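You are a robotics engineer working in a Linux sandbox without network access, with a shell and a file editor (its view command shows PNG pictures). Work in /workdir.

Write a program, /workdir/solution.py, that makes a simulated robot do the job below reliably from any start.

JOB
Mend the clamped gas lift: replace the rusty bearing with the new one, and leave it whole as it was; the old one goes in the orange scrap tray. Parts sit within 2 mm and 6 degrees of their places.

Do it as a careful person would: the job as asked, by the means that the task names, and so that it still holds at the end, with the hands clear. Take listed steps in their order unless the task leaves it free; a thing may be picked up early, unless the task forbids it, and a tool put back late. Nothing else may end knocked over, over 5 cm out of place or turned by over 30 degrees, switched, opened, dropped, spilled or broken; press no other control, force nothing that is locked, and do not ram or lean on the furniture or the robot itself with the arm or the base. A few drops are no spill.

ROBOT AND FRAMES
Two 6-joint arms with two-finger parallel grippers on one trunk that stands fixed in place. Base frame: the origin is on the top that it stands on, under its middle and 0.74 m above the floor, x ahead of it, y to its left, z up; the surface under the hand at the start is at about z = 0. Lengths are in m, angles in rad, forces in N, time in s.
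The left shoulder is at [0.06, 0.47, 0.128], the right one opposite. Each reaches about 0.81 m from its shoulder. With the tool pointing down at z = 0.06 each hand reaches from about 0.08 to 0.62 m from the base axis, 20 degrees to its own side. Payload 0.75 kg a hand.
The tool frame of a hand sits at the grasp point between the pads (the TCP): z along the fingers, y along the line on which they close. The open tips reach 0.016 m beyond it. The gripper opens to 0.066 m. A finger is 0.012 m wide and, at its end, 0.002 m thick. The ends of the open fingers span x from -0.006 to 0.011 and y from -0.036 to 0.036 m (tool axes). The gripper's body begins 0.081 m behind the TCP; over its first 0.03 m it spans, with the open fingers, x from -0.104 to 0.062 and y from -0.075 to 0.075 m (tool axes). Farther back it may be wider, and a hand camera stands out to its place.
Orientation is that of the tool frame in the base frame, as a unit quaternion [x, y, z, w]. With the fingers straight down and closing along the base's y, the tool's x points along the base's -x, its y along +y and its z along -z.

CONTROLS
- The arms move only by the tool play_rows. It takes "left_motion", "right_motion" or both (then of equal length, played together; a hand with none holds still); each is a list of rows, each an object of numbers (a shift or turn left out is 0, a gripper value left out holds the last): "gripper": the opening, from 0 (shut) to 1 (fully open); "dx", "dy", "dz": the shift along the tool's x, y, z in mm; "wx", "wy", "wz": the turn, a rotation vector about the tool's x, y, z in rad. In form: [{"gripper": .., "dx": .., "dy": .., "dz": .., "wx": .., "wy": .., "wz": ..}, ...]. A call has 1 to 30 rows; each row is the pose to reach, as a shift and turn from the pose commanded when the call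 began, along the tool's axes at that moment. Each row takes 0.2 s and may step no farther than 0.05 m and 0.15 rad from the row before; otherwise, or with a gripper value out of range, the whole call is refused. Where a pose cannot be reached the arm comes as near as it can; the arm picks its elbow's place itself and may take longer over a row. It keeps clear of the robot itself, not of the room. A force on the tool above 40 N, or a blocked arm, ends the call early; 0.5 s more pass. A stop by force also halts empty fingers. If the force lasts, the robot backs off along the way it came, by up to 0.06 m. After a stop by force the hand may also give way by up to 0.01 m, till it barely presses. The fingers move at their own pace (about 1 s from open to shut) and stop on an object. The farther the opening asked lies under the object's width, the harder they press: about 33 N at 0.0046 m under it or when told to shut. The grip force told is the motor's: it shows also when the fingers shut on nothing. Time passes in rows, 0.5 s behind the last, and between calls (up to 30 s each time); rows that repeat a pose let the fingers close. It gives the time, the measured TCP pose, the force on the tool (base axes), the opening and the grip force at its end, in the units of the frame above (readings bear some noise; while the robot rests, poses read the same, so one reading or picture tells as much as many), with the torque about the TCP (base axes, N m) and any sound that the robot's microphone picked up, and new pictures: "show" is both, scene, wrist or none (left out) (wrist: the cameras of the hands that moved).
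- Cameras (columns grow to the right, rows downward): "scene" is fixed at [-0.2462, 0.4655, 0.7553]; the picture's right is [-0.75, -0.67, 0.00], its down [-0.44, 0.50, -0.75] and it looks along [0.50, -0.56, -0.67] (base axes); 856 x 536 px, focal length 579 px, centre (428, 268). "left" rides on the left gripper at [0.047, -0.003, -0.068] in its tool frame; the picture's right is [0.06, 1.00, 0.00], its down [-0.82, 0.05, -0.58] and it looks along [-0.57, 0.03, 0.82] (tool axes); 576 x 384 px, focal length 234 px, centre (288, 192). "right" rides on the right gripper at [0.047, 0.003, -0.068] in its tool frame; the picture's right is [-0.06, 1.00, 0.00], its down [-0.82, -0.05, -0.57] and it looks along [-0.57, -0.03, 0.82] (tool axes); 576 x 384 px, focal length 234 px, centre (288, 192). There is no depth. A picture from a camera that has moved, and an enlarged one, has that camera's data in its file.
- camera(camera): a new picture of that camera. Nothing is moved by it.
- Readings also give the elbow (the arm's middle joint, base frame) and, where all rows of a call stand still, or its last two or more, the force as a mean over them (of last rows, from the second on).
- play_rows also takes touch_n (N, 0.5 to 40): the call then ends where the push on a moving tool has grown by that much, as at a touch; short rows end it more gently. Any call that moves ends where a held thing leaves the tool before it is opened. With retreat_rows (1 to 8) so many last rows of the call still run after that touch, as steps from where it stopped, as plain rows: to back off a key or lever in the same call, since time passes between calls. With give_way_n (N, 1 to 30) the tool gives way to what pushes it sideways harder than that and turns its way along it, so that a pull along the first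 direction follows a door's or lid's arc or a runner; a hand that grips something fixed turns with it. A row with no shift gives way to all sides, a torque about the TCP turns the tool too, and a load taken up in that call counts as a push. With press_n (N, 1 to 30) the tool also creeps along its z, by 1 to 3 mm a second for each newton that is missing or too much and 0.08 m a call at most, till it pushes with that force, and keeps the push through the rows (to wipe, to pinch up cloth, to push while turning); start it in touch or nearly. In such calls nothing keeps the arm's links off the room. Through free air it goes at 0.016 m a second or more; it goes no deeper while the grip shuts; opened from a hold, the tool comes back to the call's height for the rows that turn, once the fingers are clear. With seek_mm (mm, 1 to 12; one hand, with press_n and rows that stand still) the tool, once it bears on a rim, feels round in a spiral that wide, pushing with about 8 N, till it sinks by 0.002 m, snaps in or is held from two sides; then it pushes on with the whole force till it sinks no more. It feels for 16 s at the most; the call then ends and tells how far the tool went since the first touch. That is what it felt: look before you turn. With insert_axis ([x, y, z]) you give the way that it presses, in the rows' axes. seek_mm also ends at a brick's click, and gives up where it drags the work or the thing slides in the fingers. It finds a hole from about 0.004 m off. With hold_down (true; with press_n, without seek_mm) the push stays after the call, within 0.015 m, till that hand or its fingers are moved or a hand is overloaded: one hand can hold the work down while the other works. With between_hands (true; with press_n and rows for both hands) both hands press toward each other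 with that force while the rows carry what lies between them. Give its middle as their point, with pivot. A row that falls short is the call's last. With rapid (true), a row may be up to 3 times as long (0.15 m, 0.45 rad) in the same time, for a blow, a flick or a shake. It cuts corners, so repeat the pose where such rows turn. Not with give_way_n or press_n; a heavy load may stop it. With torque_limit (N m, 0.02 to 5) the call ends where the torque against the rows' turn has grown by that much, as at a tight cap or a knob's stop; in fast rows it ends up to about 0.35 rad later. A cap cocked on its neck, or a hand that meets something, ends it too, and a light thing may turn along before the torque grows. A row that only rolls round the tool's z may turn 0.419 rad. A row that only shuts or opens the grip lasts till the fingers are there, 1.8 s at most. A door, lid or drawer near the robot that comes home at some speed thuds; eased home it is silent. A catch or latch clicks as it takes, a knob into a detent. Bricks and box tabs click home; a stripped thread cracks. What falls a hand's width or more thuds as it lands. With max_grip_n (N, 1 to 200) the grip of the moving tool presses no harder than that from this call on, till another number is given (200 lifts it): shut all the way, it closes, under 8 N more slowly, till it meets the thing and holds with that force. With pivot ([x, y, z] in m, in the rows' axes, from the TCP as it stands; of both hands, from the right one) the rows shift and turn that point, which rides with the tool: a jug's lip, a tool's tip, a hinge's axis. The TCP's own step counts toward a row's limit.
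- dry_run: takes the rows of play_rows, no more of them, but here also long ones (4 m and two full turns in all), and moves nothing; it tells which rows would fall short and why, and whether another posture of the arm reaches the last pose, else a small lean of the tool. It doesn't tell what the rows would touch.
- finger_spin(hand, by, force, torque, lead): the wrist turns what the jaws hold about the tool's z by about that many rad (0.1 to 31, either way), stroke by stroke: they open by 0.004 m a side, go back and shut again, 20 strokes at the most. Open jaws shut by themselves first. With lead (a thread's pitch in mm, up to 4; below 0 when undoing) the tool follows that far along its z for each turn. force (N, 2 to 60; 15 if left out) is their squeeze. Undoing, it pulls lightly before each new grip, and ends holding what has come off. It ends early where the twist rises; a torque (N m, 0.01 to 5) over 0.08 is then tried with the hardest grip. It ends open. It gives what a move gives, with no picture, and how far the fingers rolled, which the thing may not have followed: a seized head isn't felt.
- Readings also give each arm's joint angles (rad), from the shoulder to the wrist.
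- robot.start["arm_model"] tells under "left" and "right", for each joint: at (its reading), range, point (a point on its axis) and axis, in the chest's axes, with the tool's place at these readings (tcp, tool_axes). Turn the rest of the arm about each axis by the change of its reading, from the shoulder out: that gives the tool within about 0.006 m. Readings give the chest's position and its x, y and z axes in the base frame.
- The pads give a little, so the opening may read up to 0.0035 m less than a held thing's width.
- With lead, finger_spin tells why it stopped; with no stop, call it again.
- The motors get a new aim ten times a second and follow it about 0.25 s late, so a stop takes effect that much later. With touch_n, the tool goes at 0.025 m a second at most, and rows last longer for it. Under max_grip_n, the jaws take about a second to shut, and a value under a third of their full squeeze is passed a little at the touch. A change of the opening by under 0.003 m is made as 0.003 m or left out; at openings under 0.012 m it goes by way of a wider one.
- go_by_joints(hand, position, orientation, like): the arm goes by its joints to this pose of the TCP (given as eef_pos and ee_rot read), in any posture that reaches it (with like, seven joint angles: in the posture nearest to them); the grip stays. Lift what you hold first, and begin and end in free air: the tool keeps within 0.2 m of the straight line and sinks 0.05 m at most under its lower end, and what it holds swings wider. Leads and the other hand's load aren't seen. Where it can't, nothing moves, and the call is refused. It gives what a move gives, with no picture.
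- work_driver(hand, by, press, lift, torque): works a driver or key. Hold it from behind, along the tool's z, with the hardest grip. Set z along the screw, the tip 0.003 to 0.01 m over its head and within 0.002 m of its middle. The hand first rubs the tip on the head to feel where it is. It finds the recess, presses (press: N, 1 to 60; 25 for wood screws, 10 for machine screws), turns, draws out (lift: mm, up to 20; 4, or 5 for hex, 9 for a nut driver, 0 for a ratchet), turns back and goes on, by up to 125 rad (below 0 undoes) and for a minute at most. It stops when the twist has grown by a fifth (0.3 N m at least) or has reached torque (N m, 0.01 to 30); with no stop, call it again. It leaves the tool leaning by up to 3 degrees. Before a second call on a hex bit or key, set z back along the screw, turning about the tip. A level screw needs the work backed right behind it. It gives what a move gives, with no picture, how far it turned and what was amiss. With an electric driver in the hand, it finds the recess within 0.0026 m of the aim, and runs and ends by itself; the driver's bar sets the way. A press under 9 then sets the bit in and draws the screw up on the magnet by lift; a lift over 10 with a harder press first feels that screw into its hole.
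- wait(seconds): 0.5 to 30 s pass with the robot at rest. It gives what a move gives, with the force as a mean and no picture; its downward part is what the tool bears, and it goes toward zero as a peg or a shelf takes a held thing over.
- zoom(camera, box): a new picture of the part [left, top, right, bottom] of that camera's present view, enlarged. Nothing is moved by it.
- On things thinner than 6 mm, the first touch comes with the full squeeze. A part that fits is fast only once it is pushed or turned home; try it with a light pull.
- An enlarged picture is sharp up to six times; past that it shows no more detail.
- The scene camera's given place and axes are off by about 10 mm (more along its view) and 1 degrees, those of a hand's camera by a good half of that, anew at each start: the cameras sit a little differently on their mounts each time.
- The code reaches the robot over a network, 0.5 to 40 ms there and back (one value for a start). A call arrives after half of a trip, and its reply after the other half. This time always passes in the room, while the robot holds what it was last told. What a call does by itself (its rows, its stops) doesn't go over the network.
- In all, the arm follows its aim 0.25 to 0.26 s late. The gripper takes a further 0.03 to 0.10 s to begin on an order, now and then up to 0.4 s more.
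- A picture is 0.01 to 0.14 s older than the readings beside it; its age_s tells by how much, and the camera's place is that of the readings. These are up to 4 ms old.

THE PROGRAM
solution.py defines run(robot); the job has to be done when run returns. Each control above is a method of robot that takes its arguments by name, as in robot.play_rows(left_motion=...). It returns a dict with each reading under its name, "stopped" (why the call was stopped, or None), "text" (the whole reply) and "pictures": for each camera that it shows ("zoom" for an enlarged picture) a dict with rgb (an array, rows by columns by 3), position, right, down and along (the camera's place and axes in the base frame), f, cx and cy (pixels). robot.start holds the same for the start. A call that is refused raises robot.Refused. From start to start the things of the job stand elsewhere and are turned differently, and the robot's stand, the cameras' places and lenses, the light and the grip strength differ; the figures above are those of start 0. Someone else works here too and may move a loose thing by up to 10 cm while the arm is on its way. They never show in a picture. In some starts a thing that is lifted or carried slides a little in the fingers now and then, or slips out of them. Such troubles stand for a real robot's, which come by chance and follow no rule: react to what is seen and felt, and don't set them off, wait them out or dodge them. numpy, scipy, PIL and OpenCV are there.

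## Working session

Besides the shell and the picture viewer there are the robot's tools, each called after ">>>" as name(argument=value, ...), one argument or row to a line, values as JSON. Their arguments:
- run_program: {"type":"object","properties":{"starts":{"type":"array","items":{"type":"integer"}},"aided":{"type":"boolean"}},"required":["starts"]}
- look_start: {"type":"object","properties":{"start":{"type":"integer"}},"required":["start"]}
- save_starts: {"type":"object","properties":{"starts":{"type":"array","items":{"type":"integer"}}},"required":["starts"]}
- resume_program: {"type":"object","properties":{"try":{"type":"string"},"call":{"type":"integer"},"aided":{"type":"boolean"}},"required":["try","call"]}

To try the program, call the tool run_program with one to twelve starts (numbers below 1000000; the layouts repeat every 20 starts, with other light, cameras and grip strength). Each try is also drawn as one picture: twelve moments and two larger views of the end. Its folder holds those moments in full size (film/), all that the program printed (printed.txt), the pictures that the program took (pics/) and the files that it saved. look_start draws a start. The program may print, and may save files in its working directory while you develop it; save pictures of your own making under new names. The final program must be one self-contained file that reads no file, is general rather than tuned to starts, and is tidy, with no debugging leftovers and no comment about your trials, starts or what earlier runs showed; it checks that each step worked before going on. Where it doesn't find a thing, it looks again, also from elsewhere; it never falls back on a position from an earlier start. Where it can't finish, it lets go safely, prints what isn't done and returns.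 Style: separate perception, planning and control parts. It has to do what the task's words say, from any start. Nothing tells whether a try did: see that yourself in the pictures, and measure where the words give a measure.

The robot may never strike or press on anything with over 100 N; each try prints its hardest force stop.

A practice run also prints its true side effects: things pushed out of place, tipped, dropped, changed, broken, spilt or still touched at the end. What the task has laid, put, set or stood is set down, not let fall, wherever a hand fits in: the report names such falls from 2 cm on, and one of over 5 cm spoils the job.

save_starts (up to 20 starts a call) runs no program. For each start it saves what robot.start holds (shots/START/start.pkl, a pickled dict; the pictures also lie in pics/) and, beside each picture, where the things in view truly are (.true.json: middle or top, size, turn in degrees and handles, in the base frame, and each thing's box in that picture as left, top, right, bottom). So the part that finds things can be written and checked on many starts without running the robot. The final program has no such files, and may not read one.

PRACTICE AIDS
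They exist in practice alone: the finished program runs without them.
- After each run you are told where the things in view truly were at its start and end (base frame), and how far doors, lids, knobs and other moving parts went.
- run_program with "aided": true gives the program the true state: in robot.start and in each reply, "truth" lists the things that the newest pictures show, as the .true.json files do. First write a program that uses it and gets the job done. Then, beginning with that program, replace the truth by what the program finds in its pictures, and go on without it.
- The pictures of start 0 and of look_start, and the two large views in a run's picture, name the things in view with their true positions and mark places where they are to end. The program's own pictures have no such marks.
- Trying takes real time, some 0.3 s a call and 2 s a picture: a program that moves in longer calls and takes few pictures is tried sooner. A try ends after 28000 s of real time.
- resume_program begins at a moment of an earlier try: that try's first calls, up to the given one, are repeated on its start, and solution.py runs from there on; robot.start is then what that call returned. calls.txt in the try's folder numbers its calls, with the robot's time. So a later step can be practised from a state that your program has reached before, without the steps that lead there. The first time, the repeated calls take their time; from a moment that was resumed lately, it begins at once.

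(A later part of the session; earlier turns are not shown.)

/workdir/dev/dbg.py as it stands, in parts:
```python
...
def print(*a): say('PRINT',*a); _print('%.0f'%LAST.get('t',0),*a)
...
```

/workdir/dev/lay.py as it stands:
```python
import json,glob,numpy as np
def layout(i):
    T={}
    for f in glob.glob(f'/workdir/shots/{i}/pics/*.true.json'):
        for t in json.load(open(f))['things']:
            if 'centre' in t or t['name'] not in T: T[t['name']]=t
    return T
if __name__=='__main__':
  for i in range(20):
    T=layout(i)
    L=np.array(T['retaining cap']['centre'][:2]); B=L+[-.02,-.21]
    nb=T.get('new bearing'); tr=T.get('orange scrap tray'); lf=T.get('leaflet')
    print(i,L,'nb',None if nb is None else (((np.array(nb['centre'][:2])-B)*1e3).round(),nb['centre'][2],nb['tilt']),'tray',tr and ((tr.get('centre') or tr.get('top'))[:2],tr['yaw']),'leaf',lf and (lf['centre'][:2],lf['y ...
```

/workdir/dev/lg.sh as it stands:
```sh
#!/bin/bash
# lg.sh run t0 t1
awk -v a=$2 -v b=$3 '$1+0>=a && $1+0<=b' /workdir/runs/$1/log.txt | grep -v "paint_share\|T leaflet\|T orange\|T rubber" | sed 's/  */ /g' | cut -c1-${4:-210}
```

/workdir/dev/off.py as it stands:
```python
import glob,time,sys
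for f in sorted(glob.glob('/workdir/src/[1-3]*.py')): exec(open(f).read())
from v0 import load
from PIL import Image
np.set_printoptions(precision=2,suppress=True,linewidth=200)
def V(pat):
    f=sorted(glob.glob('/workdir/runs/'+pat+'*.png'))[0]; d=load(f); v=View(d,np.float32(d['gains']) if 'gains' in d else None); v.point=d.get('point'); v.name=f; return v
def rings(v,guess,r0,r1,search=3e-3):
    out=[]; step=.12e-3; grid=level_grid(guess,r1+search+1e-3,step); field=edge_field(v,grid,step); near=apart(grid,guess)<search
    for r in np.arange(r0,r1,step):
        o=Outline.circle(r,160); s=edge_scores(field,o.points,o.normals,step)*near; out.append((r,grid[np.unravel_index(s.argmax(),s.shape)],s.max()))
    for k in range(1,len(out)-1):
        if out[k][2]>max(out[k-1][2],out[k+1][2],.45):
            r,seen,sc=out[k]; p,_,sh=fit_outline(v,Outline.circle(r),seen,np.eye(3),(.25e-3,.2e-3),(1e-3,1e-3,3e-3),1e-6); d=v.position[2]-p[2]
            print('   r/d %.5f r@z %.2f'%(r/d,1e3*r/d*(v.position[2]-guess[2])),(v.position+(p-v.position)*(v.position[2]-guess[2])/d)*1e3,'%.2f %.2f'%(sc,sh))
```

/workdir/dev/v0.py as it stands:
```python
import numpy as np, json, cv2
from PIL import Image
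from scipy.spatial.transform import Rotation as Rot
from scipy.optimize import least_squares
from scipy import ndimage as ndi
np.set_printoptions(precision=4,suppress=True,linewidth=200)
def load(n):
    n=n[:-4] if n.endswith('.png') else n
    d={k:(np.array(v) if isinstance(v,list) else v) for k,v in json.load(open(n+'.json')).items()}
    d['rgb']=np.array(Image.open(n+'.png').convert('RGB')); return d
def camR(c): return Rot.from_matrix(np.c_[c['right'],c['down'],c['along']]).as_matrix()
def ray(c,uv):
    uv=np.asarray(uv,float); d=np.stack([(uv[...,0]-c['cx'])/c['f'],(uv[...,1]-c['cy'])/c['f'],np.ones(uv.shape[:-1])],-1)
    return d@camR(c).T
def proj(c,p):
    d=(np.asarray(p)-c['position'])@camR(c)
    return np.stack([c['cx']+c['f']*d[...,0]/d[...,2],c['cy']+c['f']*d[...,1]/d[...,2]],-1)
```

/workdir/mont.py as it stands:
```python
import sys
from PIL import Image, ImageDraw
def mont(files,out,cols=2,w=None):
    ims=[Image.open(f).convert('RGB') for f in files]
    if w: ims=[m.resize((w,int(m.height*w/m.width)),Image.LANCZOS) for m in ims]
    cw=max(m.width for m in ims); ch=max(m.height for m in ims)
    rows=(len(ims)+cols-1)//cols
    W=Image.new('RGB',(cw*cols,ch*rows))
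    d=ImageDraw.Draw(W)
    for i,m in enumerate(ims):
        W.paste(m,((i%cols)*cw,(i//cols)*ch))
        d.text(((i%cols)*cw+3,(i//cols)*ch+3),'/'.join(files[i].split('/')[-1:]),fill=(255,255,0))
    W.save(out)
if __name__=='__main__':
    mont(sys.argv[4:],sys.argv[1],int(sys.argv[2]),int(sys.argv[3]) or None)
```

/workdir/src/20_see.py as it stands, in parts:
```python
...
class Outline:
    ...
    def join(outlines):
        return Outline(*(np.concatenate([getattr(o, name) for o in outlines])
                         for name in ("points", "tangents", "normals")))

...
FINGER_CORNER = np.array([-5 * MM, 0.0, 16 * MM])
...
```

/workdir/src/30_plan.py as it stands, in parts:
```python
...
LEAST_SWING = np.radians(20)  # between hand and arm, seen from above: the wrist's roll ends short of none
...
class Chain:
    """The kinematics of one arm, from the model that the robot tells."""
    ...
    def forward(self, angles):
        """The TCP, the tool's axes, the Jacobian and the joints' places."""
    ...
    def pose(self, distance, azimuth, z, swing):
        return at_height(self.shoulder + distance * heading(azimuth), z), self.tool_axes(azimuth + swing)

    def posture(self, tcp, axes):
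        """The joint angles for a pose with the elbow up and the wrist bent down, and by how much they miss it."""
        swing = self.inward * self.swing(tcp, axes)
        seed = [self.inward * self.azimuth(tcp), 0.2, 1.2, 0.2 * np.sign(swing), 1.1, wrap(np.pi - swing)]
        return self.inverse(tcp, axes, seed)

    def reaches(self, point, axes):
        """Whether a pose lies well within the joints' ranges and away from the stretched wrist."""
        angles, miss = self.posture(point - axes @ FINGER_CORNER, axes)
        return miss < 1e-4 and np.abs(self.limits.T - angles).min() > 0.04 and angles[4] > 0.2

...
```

View /workdir/m.png

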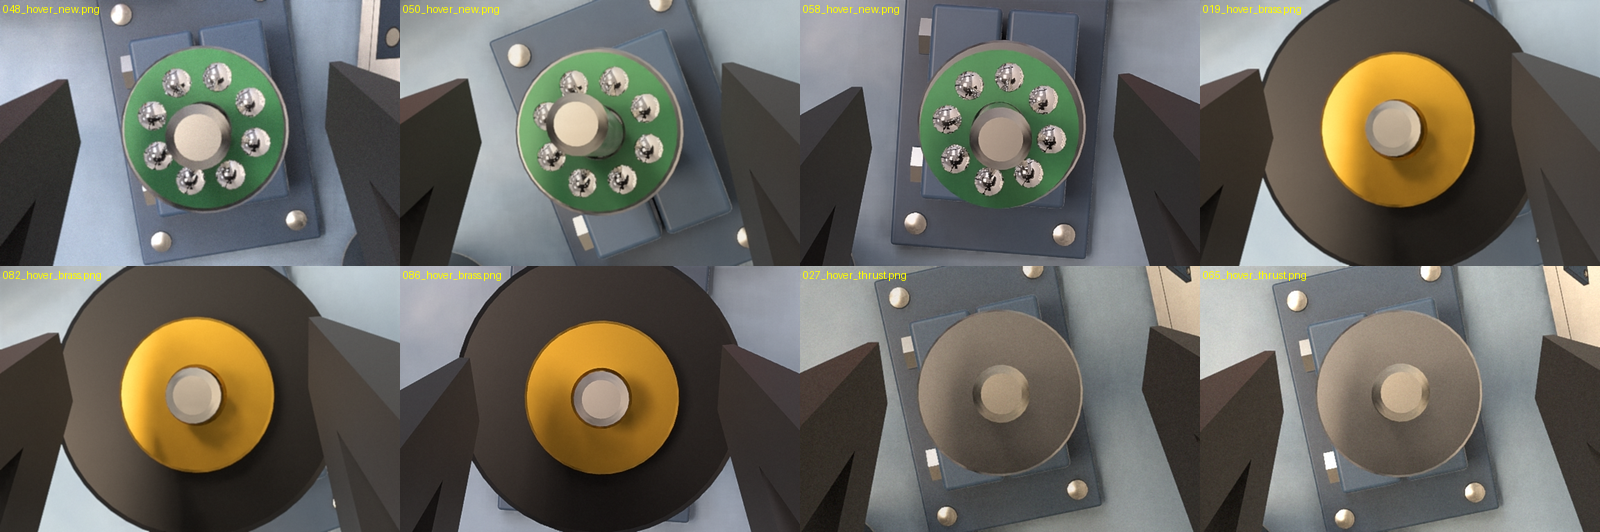

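```bash
cd /workdir; python3 mont.py m.png 2 800 runs/021_start9/film/$(ls runs/021_start9/film | sed -n 6p) runs/021_start11/film/$(ls runs/021_start11/film | sed -n 7p) shots/4/pics/000_scene.png shots/15/pics/000_scene.png; ls runs/021_start9/film; cd dev; python3 lay.py
```

```text
00_0s.png
01_26s.png
02_53s.png
03_91s.png
04_117s.png
05_147s.png
06_186s.png
07_234s.png
08_291s.png
09_408s.png
10_504s.png
11_593s.png
0 [0.25 0.05] nb (array([ 0., 29.]), 0.01, 0) tray ([0.119, 0.151], -100.0) leaf ([0.475, -0.024], -74.0)
1 [ 0.3 -0.1] nb (array([ 4., 48.]), 0.01, 0) tray ([0.225, 0.099], -59.0) leaf ([0.552, -0.043], -72.0)
2 [ 0.25 -0.05] nb (array([-25.,  50.]), 0.022, 0) tray ([0.203, 0.181], -62.0) leaf None
3 [0.3 0. ] nb (array([7., 4.]), 0.015, 30) tray ([0.316, 0.17], -65.0) leaf None
4 [ 0.3  -0.05] nb (array([-25.,  50.]), 0.022, 0) tray ([0.184, 0.046], -64.0) leaf None
5 [ 0.3  -0.05] nb (array([10., 33.]), 0.01, 0) tray ([0.198, 0.138], -59.0) leaf ([0.522, -0.037], -73.0)
6 [0.3 0. ] nb (array([ 3., 55.]), 0.01, 0) tray ([0.285, 0.257], -117.0) leaf ([0.55, 0.12], -102.0)
7 [ 0.25 -0.1 ] nb (array([-1.,  4.]), 0.01, 0) tray ([0.203, 0.033], -97.0) leaf None
8 [ 0.25 -0.1 ] nb (array([-2., -2.]), 0.01, 0) tray ([0.279, 0.156], -102.0) leaf ([0.5, -0.134], -81.0)
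9 [ 0.25 -0.1 ] nb (array([-23.,  25.]), 0.01, 0) tray ([0.202, 0.073], -118.0) leaf ([0.427, -0.147], -88.0)
10 [0.3 0. ] nb (array([-7., 35.]), 0.01, 0) tray ([0.271, 0.154], -123.0) leaf None
11 [ 0.3 -0.1] nb (array([ 4., 10.]), 0.01, 0) tray ([0.158, 0.138], -105.0) leaf ([0.546, -0.022], -90.0)
12 [0.3 0. ] nb (array([-24.,  26.]), 0.01, 0) tray ([0.216, 0.164], -57.0) leaf ([0.482, -0.006], -81.0)
13 [0.3 0. ] nb (array([ 3., 10.]), 0.01, 0) tray ([0.29, 0.212], -113.0) leaf ([0.529, 0.119], -87.0)
14 [0.2 0. ] nb (array([ 9., 36.]), 0.01, 0) tray ([0.226, 0.132], -103.0) leaf None
15 [ 0.3 -0.1] nb (array([-25.,  50.]), 0.022, 0) tray ([0.213, 0.058], -79.0) leaf ([0.523, -0.142], -108.0)
16 [ 0.3  -0.05] nb (array([-10.,  33.]), 0.01, 0) tray ([0.224, 0.063], -115.0) leaf None
17 [0.3 0. ] nb (array([3., 7.]), 0.01, 0) tray ([0.164, 0.195], -86.0) leaf None
18 [0.3 0. ] nb (array([-25.,  29.]), 0.01, 0) tray ([0.176, 0.133], -81.0) leaf None
19 [0.3 0. ] nb (array([5., 3.]), 0.01, 0) tray ([0.302, 0.194], -64.0) leaf ([0.576, 0.034], -96.0)
```

View /workdir/m.png

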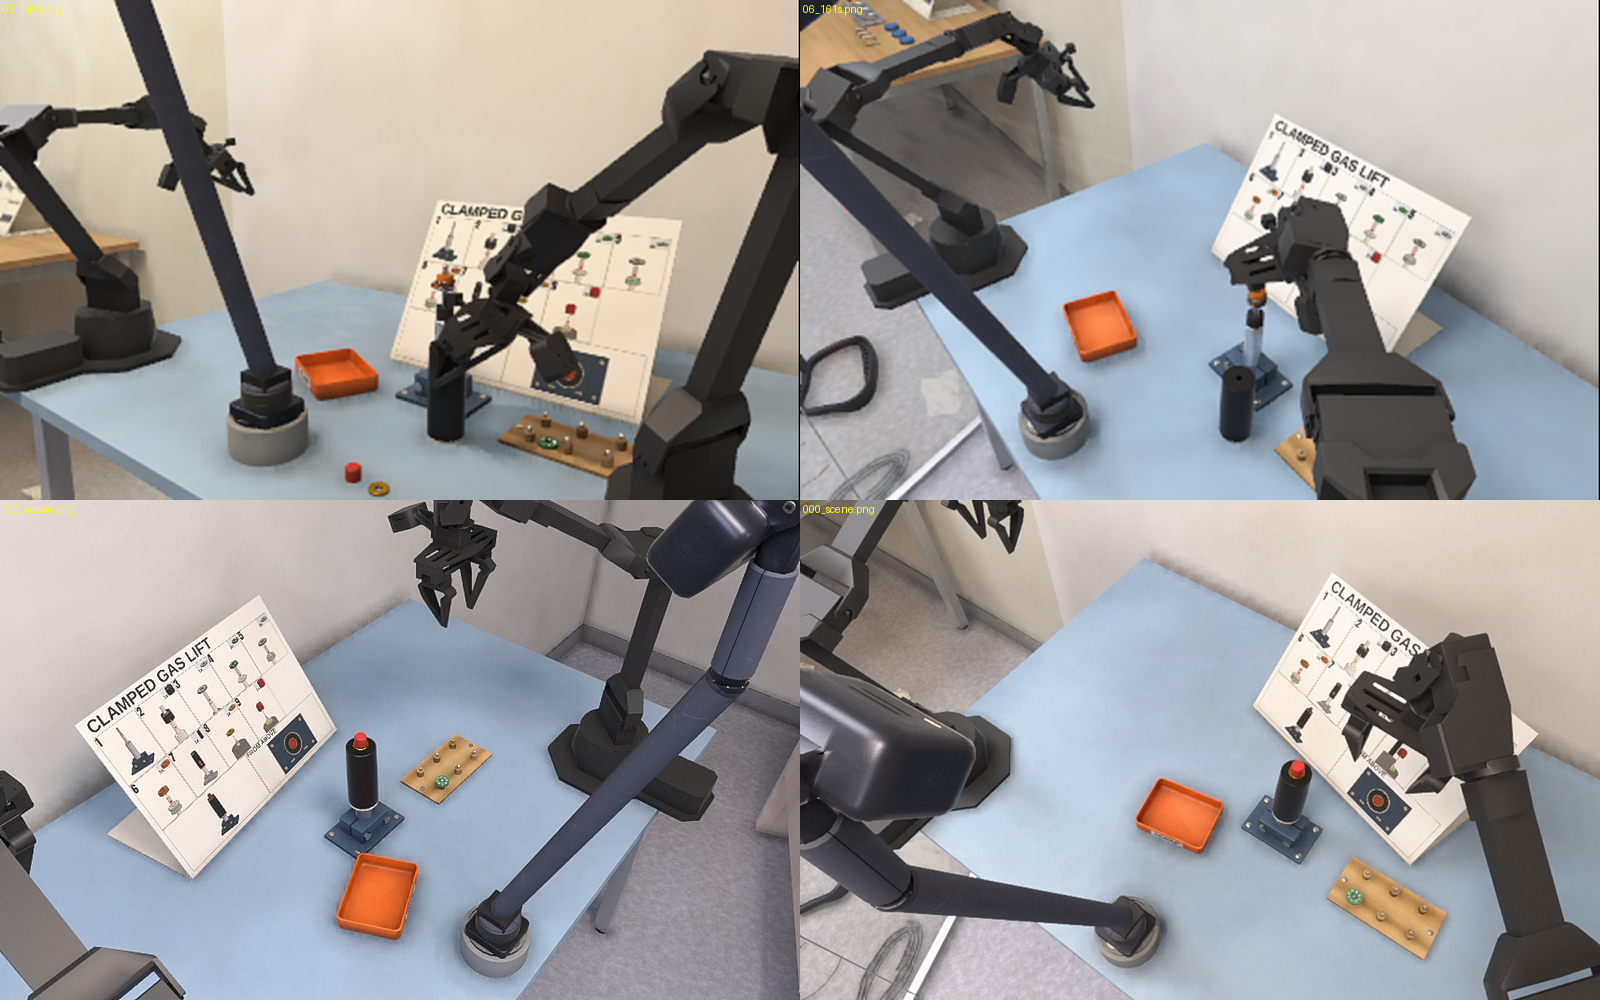

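```bash
cd /workdir/dev; cat > t2.py <<'E'
from off import *
import pickle
st=pickle.load(open('/workdir/shots/0/start.pkl','rb'))
for pitch in (20,30,40):
  ch=Chain(st['arm_model']['left'],np.array(st['chest position']),np.radians(pitch))
  for z in (.0,.08,.25,.33):
    out=[]
    for r in (.24,.27,.3,.33,.36,.4,.5,.55,.6,.63,.66):
        p,a=ch.pose(r,0,z,ch.inward*LEAST_SWING); q,miss=ch.posture(p-a@FINGER_CORNER,a); j=ch.forward(q)[3]
        out.append('%.2f:%4d,%3d%s'%(r,(j[2][0]-ch.shoulder[0])*1e3,j[2][2]*1e3,'' if ch.reaches(p,a) else '!'))
    print(pitch,z,' '.join(out))
E
python3 t2.py; grep -n "blocked" /workdir/runs/021_start11/calls.txt | head -2; sed -n 174,178p /workdir/runs/021_start11/calls.txt | cut -c1-300; cd ..; python3 mont.py m.png 2 800 runs/021_start11/film/07* runs/021_start11/film/08* shots/11/pics/000_scene.png runs/021_start11/film/11*
```

```text
20 0.0 0.24: -16,433 0.27:  12,433 0.30:  39,431 0.33:  64,427 0.36:  88,421 0.40: 117,410 0.50: 185,371 0.55: 218,341 0.60: 251,301 0.63: 271,267 0.66: 295,207
20 0.08 0.24: -90,420 0.27: -56,428 0.30: -24,433 0.33:   5,434 0.36:  34,432 0.40:  70,425 0.50: 155,391 0.55: 195,363 0.60: 237,320 0.63: 265,280 0.66: 296,204!
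20 0.25 0.24:-119,409 0.27: -91,420 0.30: -62,427 0.33: -33,432 0.36:  -3,434 0.40:  36,431 0.50: 140,399 0.55: 200,358 0.60: 272,266! 0.63: 275,259! 0.66: 278,253!
20 0.33 0.24: -98,417 0.27: -72,425 0.30: -45,430 0.33: -16,433 0.36:  13,433 0.40:  54,429 0.50: 181,374 0.55: 249,305! 0.60: 257,293! 0.63: 261,286! 0.66: 265,280!
30 0.0 0.24: -27,432 0.27:   2,434 0.30:  29,432 0.33:  54,429 0.36:  77,424 0.40: 106,414 0.50: 172,380 0.55: 203,355 0.60: 234,323 0.63: 253,298 0.66: 272,265
30 0.08 0.24:-114,410 0.27: -79,423 0.30: -46,430 0.33: -15,433 0.36:  13,433 0.40:  50,429 0.50: 134,402 0.55: 174,379 0.60: 213,346 0.63: 237,320 0.66: 263,282
30 0.25 0.24:-145,394 0.27:-119,408 0.30: -92,419 0.33: -63,427 0.36: -34,432 0.40:   4,434 0.50: 104,415 0.55: 157,390 0.60: 220,340 0.63: 275,260! 0.66: 278,254!
30 0.33 0.24:-126,404 0.27:-103,415 0.30: -77,423 0.33: -50,429 0.36: -22,433 0.40:  16,433 0.50: 125,407 0.55: 199,359 0.60: 255,296! 0.63: 259,288! 0.66: 263,282!
40 0.0 0.24: -16,433 0.27:  10,433 0.30:  34,432 0.33:  57,428 0.36:  78,423 0.40: 104,415 0.50: 166,384 0.55: 195,362 0.60: 224,334 0.63: 241,314 0.66: 259,288
40 0.08 0.24:-125,402 0.27: -92,418 0.30: -59,428 0.33: -27,432 0.36:   2,434 0.40:  38,431 0.50: 121,408 0.55: 159,388 0.60: 196,361 0.63: 218,340 0.66: 241,314
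40 0.25 0.24:-162,379 0.27:-141,395 0.30:-116,409 0.33: -89,420 0.36: -60,427 0.40: -22,433 0.50:  75,424 0.55: 125,407 0.60: 177,376 0.63: 213,346 0.66: 277,253!
40 0.33 0.24:-146,390 0.27:-127,403 0.30:-105,414 0.33: -79,422 0.36: -53,429 0.40: -15,433 0.50:  85,421 0.55: 141,398 0.60: 219,340 0.63: 259,288! 0.66: 263,281!
174 244.9 s play_rows
175 244.9 s zoom
176 248.7 s play_rows
177 249.4 s go_by_joints
178 249.5 s dry_run
```

View /workdir/m.png

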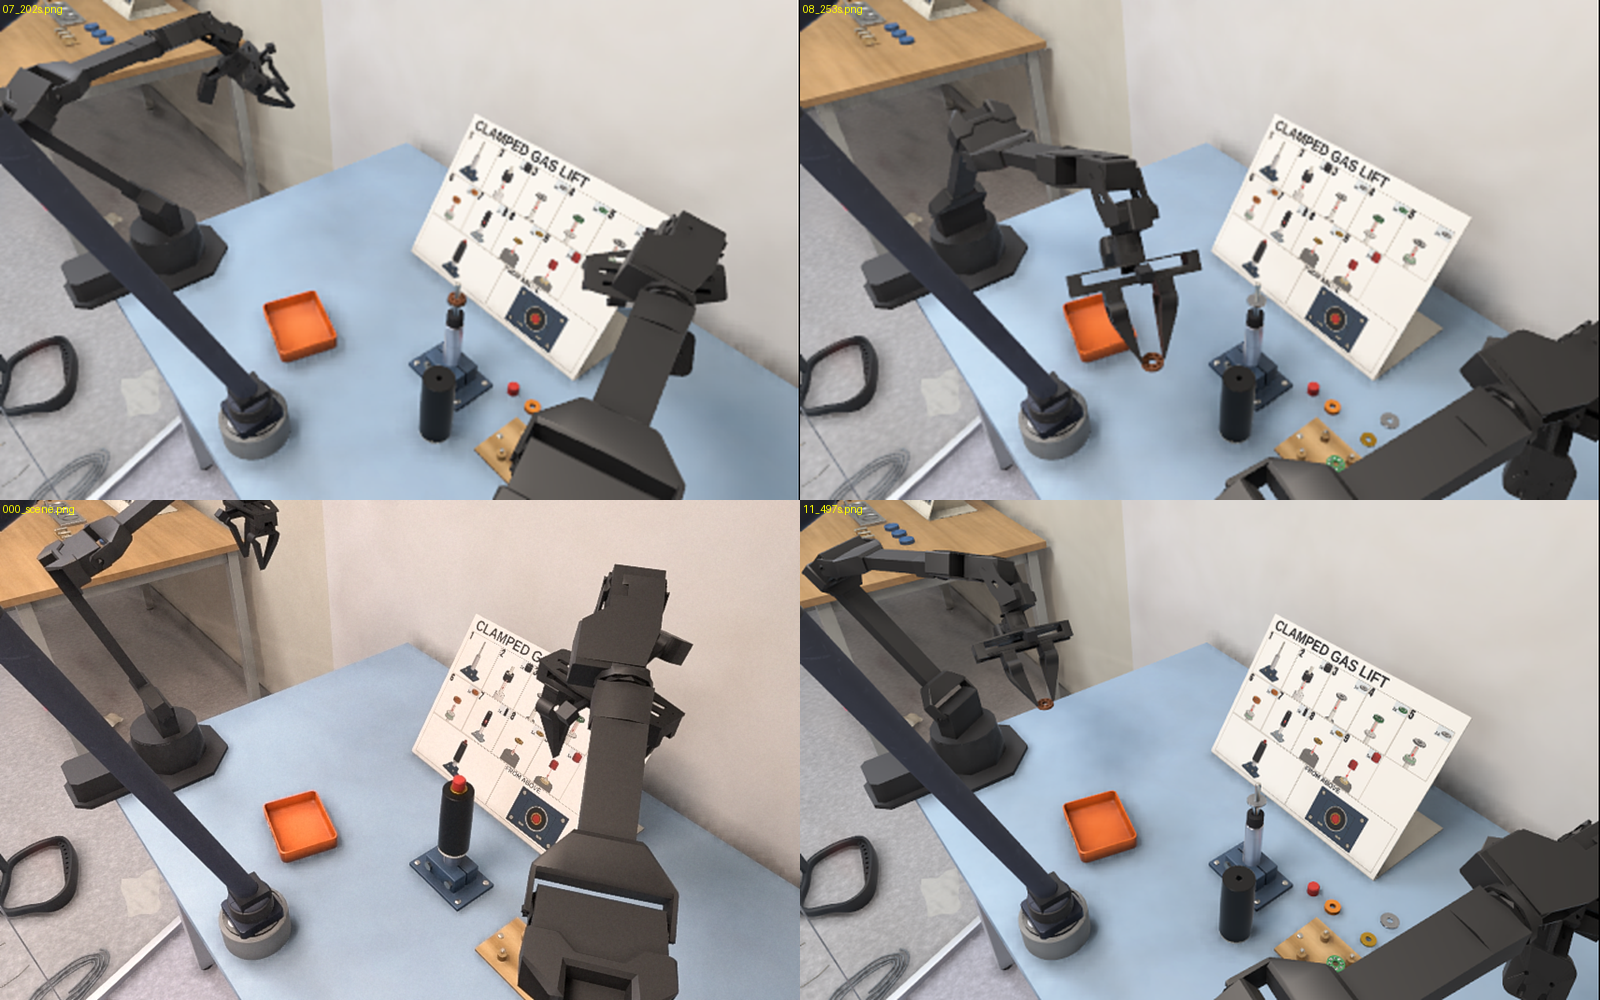

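```bash
cd /workdir; dev/lg.sh 021_start8 14 30 200 | grep -v " T \|pic " ; echo ...; dev/lg.sh 021_start8 290 324 230; grep -v " T " runs/021_start4/log.txt | grep -B14 "missed it" | sed 's/  */ /g' | cut -c1-230;  grep -B8 "no hand fits" runs/021_start7/log.txt | sed 's/  */ /g' | cut -c1-230; grep -B8 "squarely" runs/021_start10/log.txt | sed 's/  */ /g' | cut -c1-230
```

```text
 17.6 #11 find_patch -> <[ 246.4 -317.5 6. ] tilt 0.0 sh 0.92>
 17.6 #12 stance right [ 246.4 -317.5 86. ] 0.066 -> az59
 19.3 #13 LEVEL_ON_BOARD az59
 21.6 #15 find_rectangle -> <[ 232.5 -317.3 3.3] tilt 4.7 sh 0.96>
 21.6 #15 level [0. 0. 0.] -> [2.027 4.227 0. ]
 23.1 #17 find_rectangle -> <[ 226.1 -309.9 7. ] tilt 0.4 sh 0.98>
 23.1 #17 level [1.44 4.314 0. ] -> [1.051 4.293 0. ]
 23.1 #17 level_on_board -> True
...
 292.0 #201 pic 44 at [ 225.8 -312.4 74.4]
 292.0 #201 find_round [ 225.9 -312.7 13. ] 0.020 0.020 -> <[ 217. -297.1 29.9] tilt 25.1 sh 0.72>
 292.0 #206 stance right [ 217. -297.1 25.9] 0.035 new bearing [-211.2 -367.7 905.6] -> az88
 310.3 #211 pic 45 at [ 215.5 -299.5 91.1]
 310.3 #211 find_round [ 217. -297.1 29.9] 0.020 0.010 -> <[ 225.6 -316.7 17.8] tilt 20.2 sh 0.70>
 310.3 #211 HOVER right new bearing [ 225.6 -316.7 17.8] az88
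 315.6 #212 settle 1 [[10.0 -17.2 -58.3] [-1.0 -0.5 -0.9]] bias [-0.8 -1. 0.2]
 315.6 #213 pic 46 at [ 226.1 -317. 33.1]
 315.6 #213 find_round [ 225.6 -316.7 17.8] 0.006 0.008 -> <[ 223.2 -319.8 7.1] tilt 5.5 sh 1.00>
 315.6 #213 hover -> <[ 223.2 -319.8 7.1] tilt 5.5 sh 1.00>
 315.6 #213 GRASP right new bearing [ 223.2 -319.8 7.1] az88 False
 322.7 #214 !! play_rows {'stopped': 'stopped in row 8 (right hand): the force on the tool passed its limit at 58 N (the readings are from after the stop); the commanded pose is now the measured one'}
 323.4 #215 settle 0 [[-3.0 -3.7 -30.0]] bias [-0.8 -1. 0.2]
 323.4 #215 PRINT A mishap with the new bearing: stopped in row 8 (right hand): the force on the tool passed its limit at 58 N (the readings are from after the stop); the commanded pose is now the measured one
 323.4 #215 RECOVER right new bearing
 323.4 #215 MOUNT right new bearing
 323.4 #215 seated new bearing -> False
 323.4 #215 FETCH right new bearing
 323.4 #215 PICK_UP right new bearing
 323.4 #215 SEARCH right new bearing
 338.7 #235 stance right [ 174.1 -127.8 -4.5] 0.038 thrust washer -> az52
 350.6 #240 pic 52 at [ 172.6 -128.6 61.2]
 350.6 #240 find_round [ 174.1 -127.8 0. ] 0.020 0.020 -> <[ 171.2 -124.3 9.6] tilt 7.3 sh 0.70>
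 350.6 #240 paint_share -> 1.000
 350.6 #240 HOVER right thrust washer [ 171.2 -124.3 9.6] az52
 360.9 #242 settle 2 [[-1.4 4.3 -36.6] [2.1 0.9 -1.6] [-0.6 -0.2 -0.5]] bias [ 0.3 -0.4 0.7]
 360.9 #243 pic 53 at [ 171.6 -124.7 25.3]
 360.9 #243 find_round [ 171.2 -124.3 9.6] 0.006 0.008 -> <[ 170.9 -123.4 2. ] tilt 0.0 sh 0.94>
 360.9 #243 paint_share -> 1.000
 360.9 #243 hover -> <[ 170.9 -123.4 2. ] tilt 0.0 sh 0.94>
 360.9 #243 GRASP right thrust washer [ 170.9 -123.4 2. ] az52 True
 374.4 #251 sink False [[-0.3 0.7 -0.1] [-0.8 1.7 0.4] [-0.1 0.1 -0.3] [1.3 -0.5 -0.6] [-1.0 -1.4 -2.9] [0.6 0.7 0.0] [0.2 -1.1 -3.0] [0.4 -2.1 -6.9]] off [-0.4 2.1 13.2] at [ 169.9 -122.1 0.2] F [-4.2, -9.9, 13.5]
 376.6 #253 settle 2 [[0.4 -2.1 2.5] [-1.0 -2.3 0.7] [-0.4 0.5 1.3]] bias [-0.4 -1.2 1.4]
 379.8 #255 grip 0.0 22.0 at [ 169.6 -124. 1.5]
 382.4 #257 PRINT A mishap with the thrust washer: the fingers missed it
 395.4 #264 FETCH right cushion ring
 395.4 #264 PICK_UP right cushion ring
 395.4 #264 SEARCH right cushion ring
 398.1 #266 pic 57 at [ 97.4 -145.9 250. ]
 398.1 #266 spot_part -> [[241.2, -26.6, 7.4], [251.1, 88.0, 7.4], [164.8, -12.4, 7.4], [94.1, -145.4, 7.4]]
 398.1 #267 pic 58 at [ 97.4 -145.9 250.1]
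 398.1 #267 find_round [241.2 -26.6 7.4] 0.005 0.020 -> <[248.2 -24. -5.4] tilt 3.3 sh 0.56>
 398.1 #267 paint_share -> 0.950
 398.1 #267 PRINT A mishap with the cushion ring: no hand fits there
 378.4 #257 grasp -> [ 360.2 -260.5 0.8]
 380.5 #258 T thrust washer [0.361, -0.252, 0.026] tilt 1
 380.5 #258 pick_up -> True
 380.5 #258 THREAD right
 385.0 #259 T thrust washer [0.3, 0.0, 0.171] tilt 2
 385.0 #259 T thrust washer [0.301, 0.007, 0.256] tilt 1
 385.0 #260 pic 58 at [306. -11.5 249.4]
 385.0 #260 find_round [305.3 -11.1 254. ] 0.005 0.005 -> <[306.6 -6.2 256.7] tilt 0.0 sh 0.39>
 385.0 #260 PRINT A mishap with the thrust washer: it doesn't sit squarely in the fingers
--
 437.6 #293 T thrust washer [0.3, 0.0, 0.171] tilt 2
 437.6 #293 T thrust washer [0.378, -0.167, 0.027] tilt 1
 437.6 #293 pick_up -> True
 437.6 #293 THREAD right
 441.6 #294 T thrust washer [0.299, 0.002, 0.256] tilt 1
 441.6 #295 T thrust washer [0.3, 0.0, 0.171] tilt 2
 441.6 #295 pic 64 at [304.1 -12.3 249.9]
 441.6 #295 find_round [303.6 -11.7 254.3] 0.005 0.005 -> <[304.6 -9.2 252.6] tilt 0.0 sh 0.49>
 441.6 #295 PRINT A mishap with the thrust washer: it doesn't sit squarely in the fingers
```

```bash
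cd /workdir; dev/lg.sh 021_start4 360 383 150 | grep " T thrust"; python3 mont.py m.png 4 400 runs/021_start8/044*png runs/021_start8/045*png runs/021_start8/046*png runs/021_start4/053*png runs/021_start10/058*png runs/021_start10/064*png runs/021_start7/057*png runs/021_start7/058*png
```

```text
 379.8 #255 T thrust washer [0.187, -0.117, 0.002] tilt 0
 381.3 #256 T thrust washer [0.3, -0.05, 0.172] tilt 1
```

View /workdir/m.png

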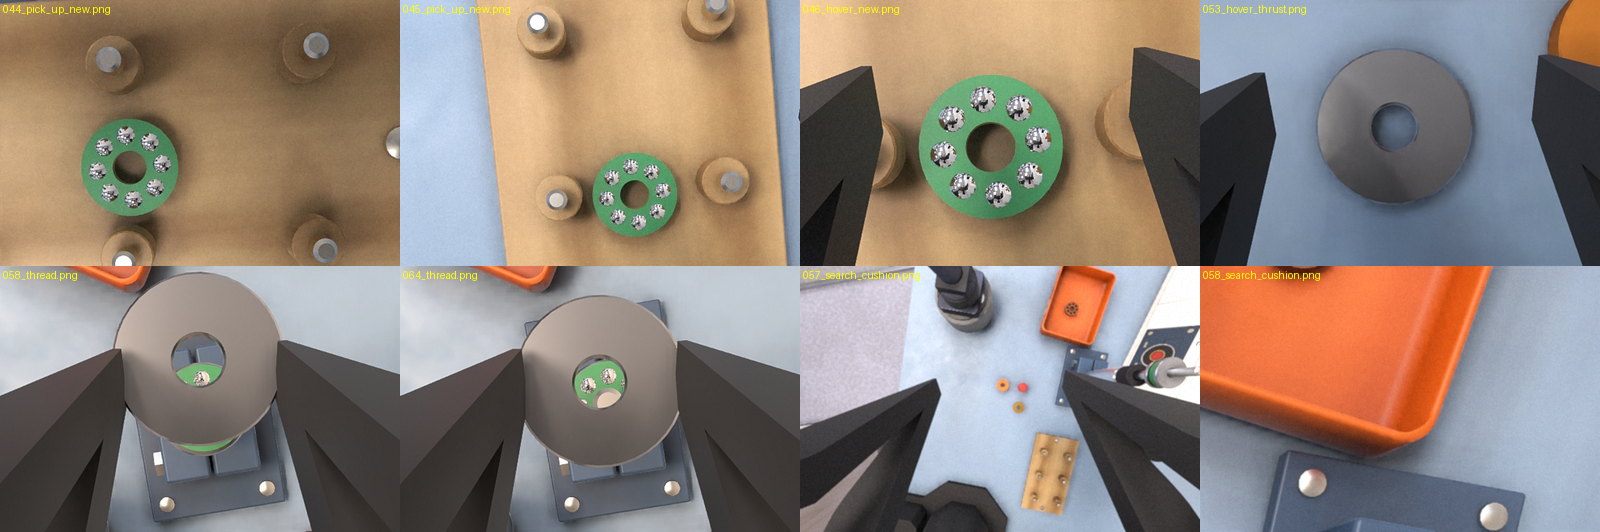

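```bash
cd /workdir; for f in runs/*/log.txt; do if grep -q "left the tool\|slipped" $f; then echo "== $f"; grep -n -B3 -A3 "left the tool" $f | sed 's/  */ /g' | cut -c1-150 | grep -v "paint_share\|pic " | head -24; fi; done | head -120
```

```text
== runs/015_start1/log.txt
93- 88.2 #64 check_grip right -> [ 1. -0. -2.6]
94- 88.2 #64 LAY_ASIDE right brass washer
95- 88.2 #65 stance right [ 404.9 -525. 5.1] 0.033 brass washer -> az11
96: 91.7 #66 !! play_rows {'stopped': 'stopped in row 11 (right hand): the held thing left the tool; the commanded pose is now the measured one', 'hea
97- 91.7 #66 T new bearing [0.285, -0.262, 0.01] tilt 0
98- 91.7 #66 T brass washer [0.271, -0.24, 0.008] tilt 0
99- 92.4 #67 Traceback (most recent call last):
--
120- ~~~~~~~~~^^^^^^^^^^^^^^^^^^^^^^^^^^^^^^^^^^
121- File "solution.py", line 697, in play
122- raise Mishap(trouble)
123:<run_path>.Mishap: stopped in row 11 (right hand): the held thing left the tool; the commanded pose is now the measured one
124-
125- 92.4 #67 PRINT EXC ], opening)
126- ~~~~~~~~~^^^^^^^^^^^^^^^^^^^^^^^^^^^^^^^^^^
127- File "solution.py", line 697, in play
128- raise Mishap(trouble)
129:<run_path>.Mishap: stopped in row 11 (right hand): the held thing left the tool; the commanded pose is now the measured one
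130-
131- 92.4 #67 PRINT END cpu 3
== runs/017_start0/log.txt
358- 385.0 #243 T thrust washer [0.465, -0.541, 0.026] tilt 0
359- 385.0 #243 pick_up -> True
360- 385.0 #243 THREAD right thrust washer
361: 388.2 #244 !! play_rows {'stopped': 'stopped in row 11 (right hand): the held thing left the tool; the commanded pose is now the measured one', '
362- 388.2 #244 T thrust washer [0.521, -0.561, 0.002] tilt 0
363: 389.0 #245 PRINT A mishap with the thrust washer: stopped in row 11 (right hand): the held thing left the tool; the commanded pose is now the mea
364- 389.0 #245 PICK_UP right thrust washer
365- 389.0 #245 SEARCH right thrust washer
== runs/017_start1/log.txt
96- 99.0 #71 check_grip right -> [ 2.7 0.2 -2.4]
97- 99.0 #71 LAY_ASIDE right brass washer
98- 99.0 #72 stance right [ 404.9 -525. 4.9] 0.033 brass washer -> az11
99: 102.8 #73 !! play_rows {'stopped': 'stopped in row 13 (right hand): the held thing left the tool; the commanded pose is now the measured one', 'he
100- 102.8 #73 T brass washer [0.288, -0.281, 0.017] tilt 90
101: 103.5 #74 PRINT A mishap with the brass washer: stopped in row 13 (right hand): the held thing left the tool; the commanded pose is now the measu
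102- 103.5 #74 PICK_UP right brass washer
103- 103.5 #74 SEARCH right brass washer
== runs/018_start1/log.txt
131- 128.3 #83 check_grip right -> [ 4.8 0.3 -5.8]
132- 128.3 #83 PRINT held [ 4.8 0.3 -5.8] 21.0
133: 131.5 #84 !! play_rows {'stopped': 'stopped in row 13 (right hand): the held thing left the tool; the commanded pose is now the measured one', 'h
134- 131.5 #84 T brass washer [0.341, -0.312, 0.002] tilt 0
135- 132.2 #85 Traceback (most recent call last):
136- File "solution.py", line 1203, in run
--
147- ~~~~~~~~~^^^^^^^^^^^^^^^^^^^^^^^^^^^^^^^^^^
148- File "solution.py", line 701, in play
149- raise Mishap(trouble)
150:<run_path>.Mishap: stopped in row 13 (right hand): the held thing left the tool; the commanded pose is now the measured one
151-
152- 132.2 #85 PRINT EXC ], opening)
153- ~~~~~~~~~^^^^^^^^^^^^^^^^^^^^^^^^^^^^^^^^^^
154- File "solution.py", line 701, in play
155- raise Mishap(trouble)
156:<run_path>.Mishap: stopped in row 13 (right hand): the held thing left the tool; the commanded pose is now the measured one
157-
158- 132.2 #85 PRINT END cpu 3
== runs/019_start1/log.txt
59- 48.6 #40 check_grip right -> [ 7. 0. -9.8]
60- 48.6 #40 PRINT held [ 7. 0. -9.8] 17.8
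61: 53.6 #41 !! play_rows {'stopped': 'stopped in row 19 (right hand): the held thing left the tool; the commanded pose is now the measured one', 'hea
62- 54.3 #42 Traceback (most recent call last):
63- File "solution.py", line 1203, in run
64- try: _run(Spy(robot))
--
74- ~~~~~~~~~^^^^^^^^^^^^^^^^^^^^^^^^^^^^^^^^^^
75- File "solution.py", line 701, in play
76- raise Mishap(trouble)
77:<run_path>.Mishap: stopped in row 19 (right hand): the held thing left the tool; the commanded pose is now the measured one
78-
79- 54.3 #42 PRINT EXC ], opening)
80- ~~~~~~~~~^^^^^^^^^^^^^^^^^^^^^^^^^^^^^^^^^^
81- File "solution.py", line 701, in play
82- raise Mishap(trouble)
83:<run_path>.Mishap: stopped in row 19 (right hand): the held thing left the tool; the commanded pose is now the measured one
84-
85- 54.3 #42 PRINT END cpu 3
== runs/021_start11/log.txt
164- 147.4 #106 settle 2 [[-0.1 1.0 -17.5] [1.1 -1.3 0.3] [0.1 -0.6 0.2]] bias [0.4 0.1 0.6]
165- 149.3 #107 grip 24.4 3.8 at [ 299.9 -104.8 184.3]
166- 149.3 #107 grasp -> [ 299.8 -105.4 184.3]
167: 152.3 #108 !! play_rows {'stopped': 'stopped in row 8 (right hand): the held thing left the tool; the commanded pose is now the measured one'}
168- 153.0 #109 PRINT A mishap with the cushion ring: it has slipped out of the fingers
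169- 153.0 #109 RECOVER right cushion ring
170- 155.9 #111 LOOK_ON_ROD right cushion ring
== runs/021_start2/log.txt
164- 162.9 #112 T cushion ring [0.25, -0.05, 0.187] tilt 2
165- 162.9 #112 grip 24.2 6.6 at [248.6 -51.6 183.3]
166- 162.9 #112 grasp -> [248.9 -52.2 182.7]
167: 165.0 #113 !! play_rows {'stopped': 'stopped in row 4 (right hand): the held thing left the tool; the commanded pose is now the measured one'}
168- 165.7 #114 PRINT A mishap with the cushion ring: it has slipped out of the fingers
169- 165.7 #114 RECOVER right cushion ring
170- 168.2 #116 LOOK_ON_ROD right cushion ring
== runs/021_start6/log.txt
274- 269.2 #182 find_patch -> <[266.4 247.9 22.4] tilt 0.0 sh 0.81>
275- 269.2 #183 stance left [266.4 247.9 3.6] 0.035 rusty bearing -> az-67
276: 271.8 #184 !! play_rows {'stopped': 'stopped in row 8 (left hand): the held thing left the tool; the commanded pose is now the measured one', 'he
277- 271.8 #184 T rusty bearing [0.268, 0.246, 0.008] tilt 0
278- 272.6 #185 PRINT A mishap with the rusty bearing: it has slipped out of the fingers
279- 272.6 #185 RECOVER left rusty bearing
--
391- 374.3 #249 T rusty bearing [0.235, 0.253, 0.009] tilt 2
392- 374.3 #249 T orange scrap tray [0.253, 0.265, 0.016] tilt 2
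393- 374.3 #249 settle 8 [[2.3 3.2 -17.9] [-0.4 1.7 -4.8] [-2.8 2.9 -3.3] [-3.6 3.0 -3.0] [-3.7 2.6 -3.0] [-3.3 1.9 -3.2] [-2.4 1.3 -3.2] [-2.5 1.3 -3
394: 375.8 #250 !! play_rows {'stopped': 'stopped in row 3 (left hand): the held thing left the tool; the commanded pose is now the measured one'}
395- 375.8 #250 T rusty bearing [0.234, 0.272, 0.008] tilt 1
396- 375.8 #250 T orange scrap tray [0.252, 0.267, 0.014] tilt 0
397- 376.7 #251 T rusty bearing [0.233, 0.272, 0.007] tilt 0
```

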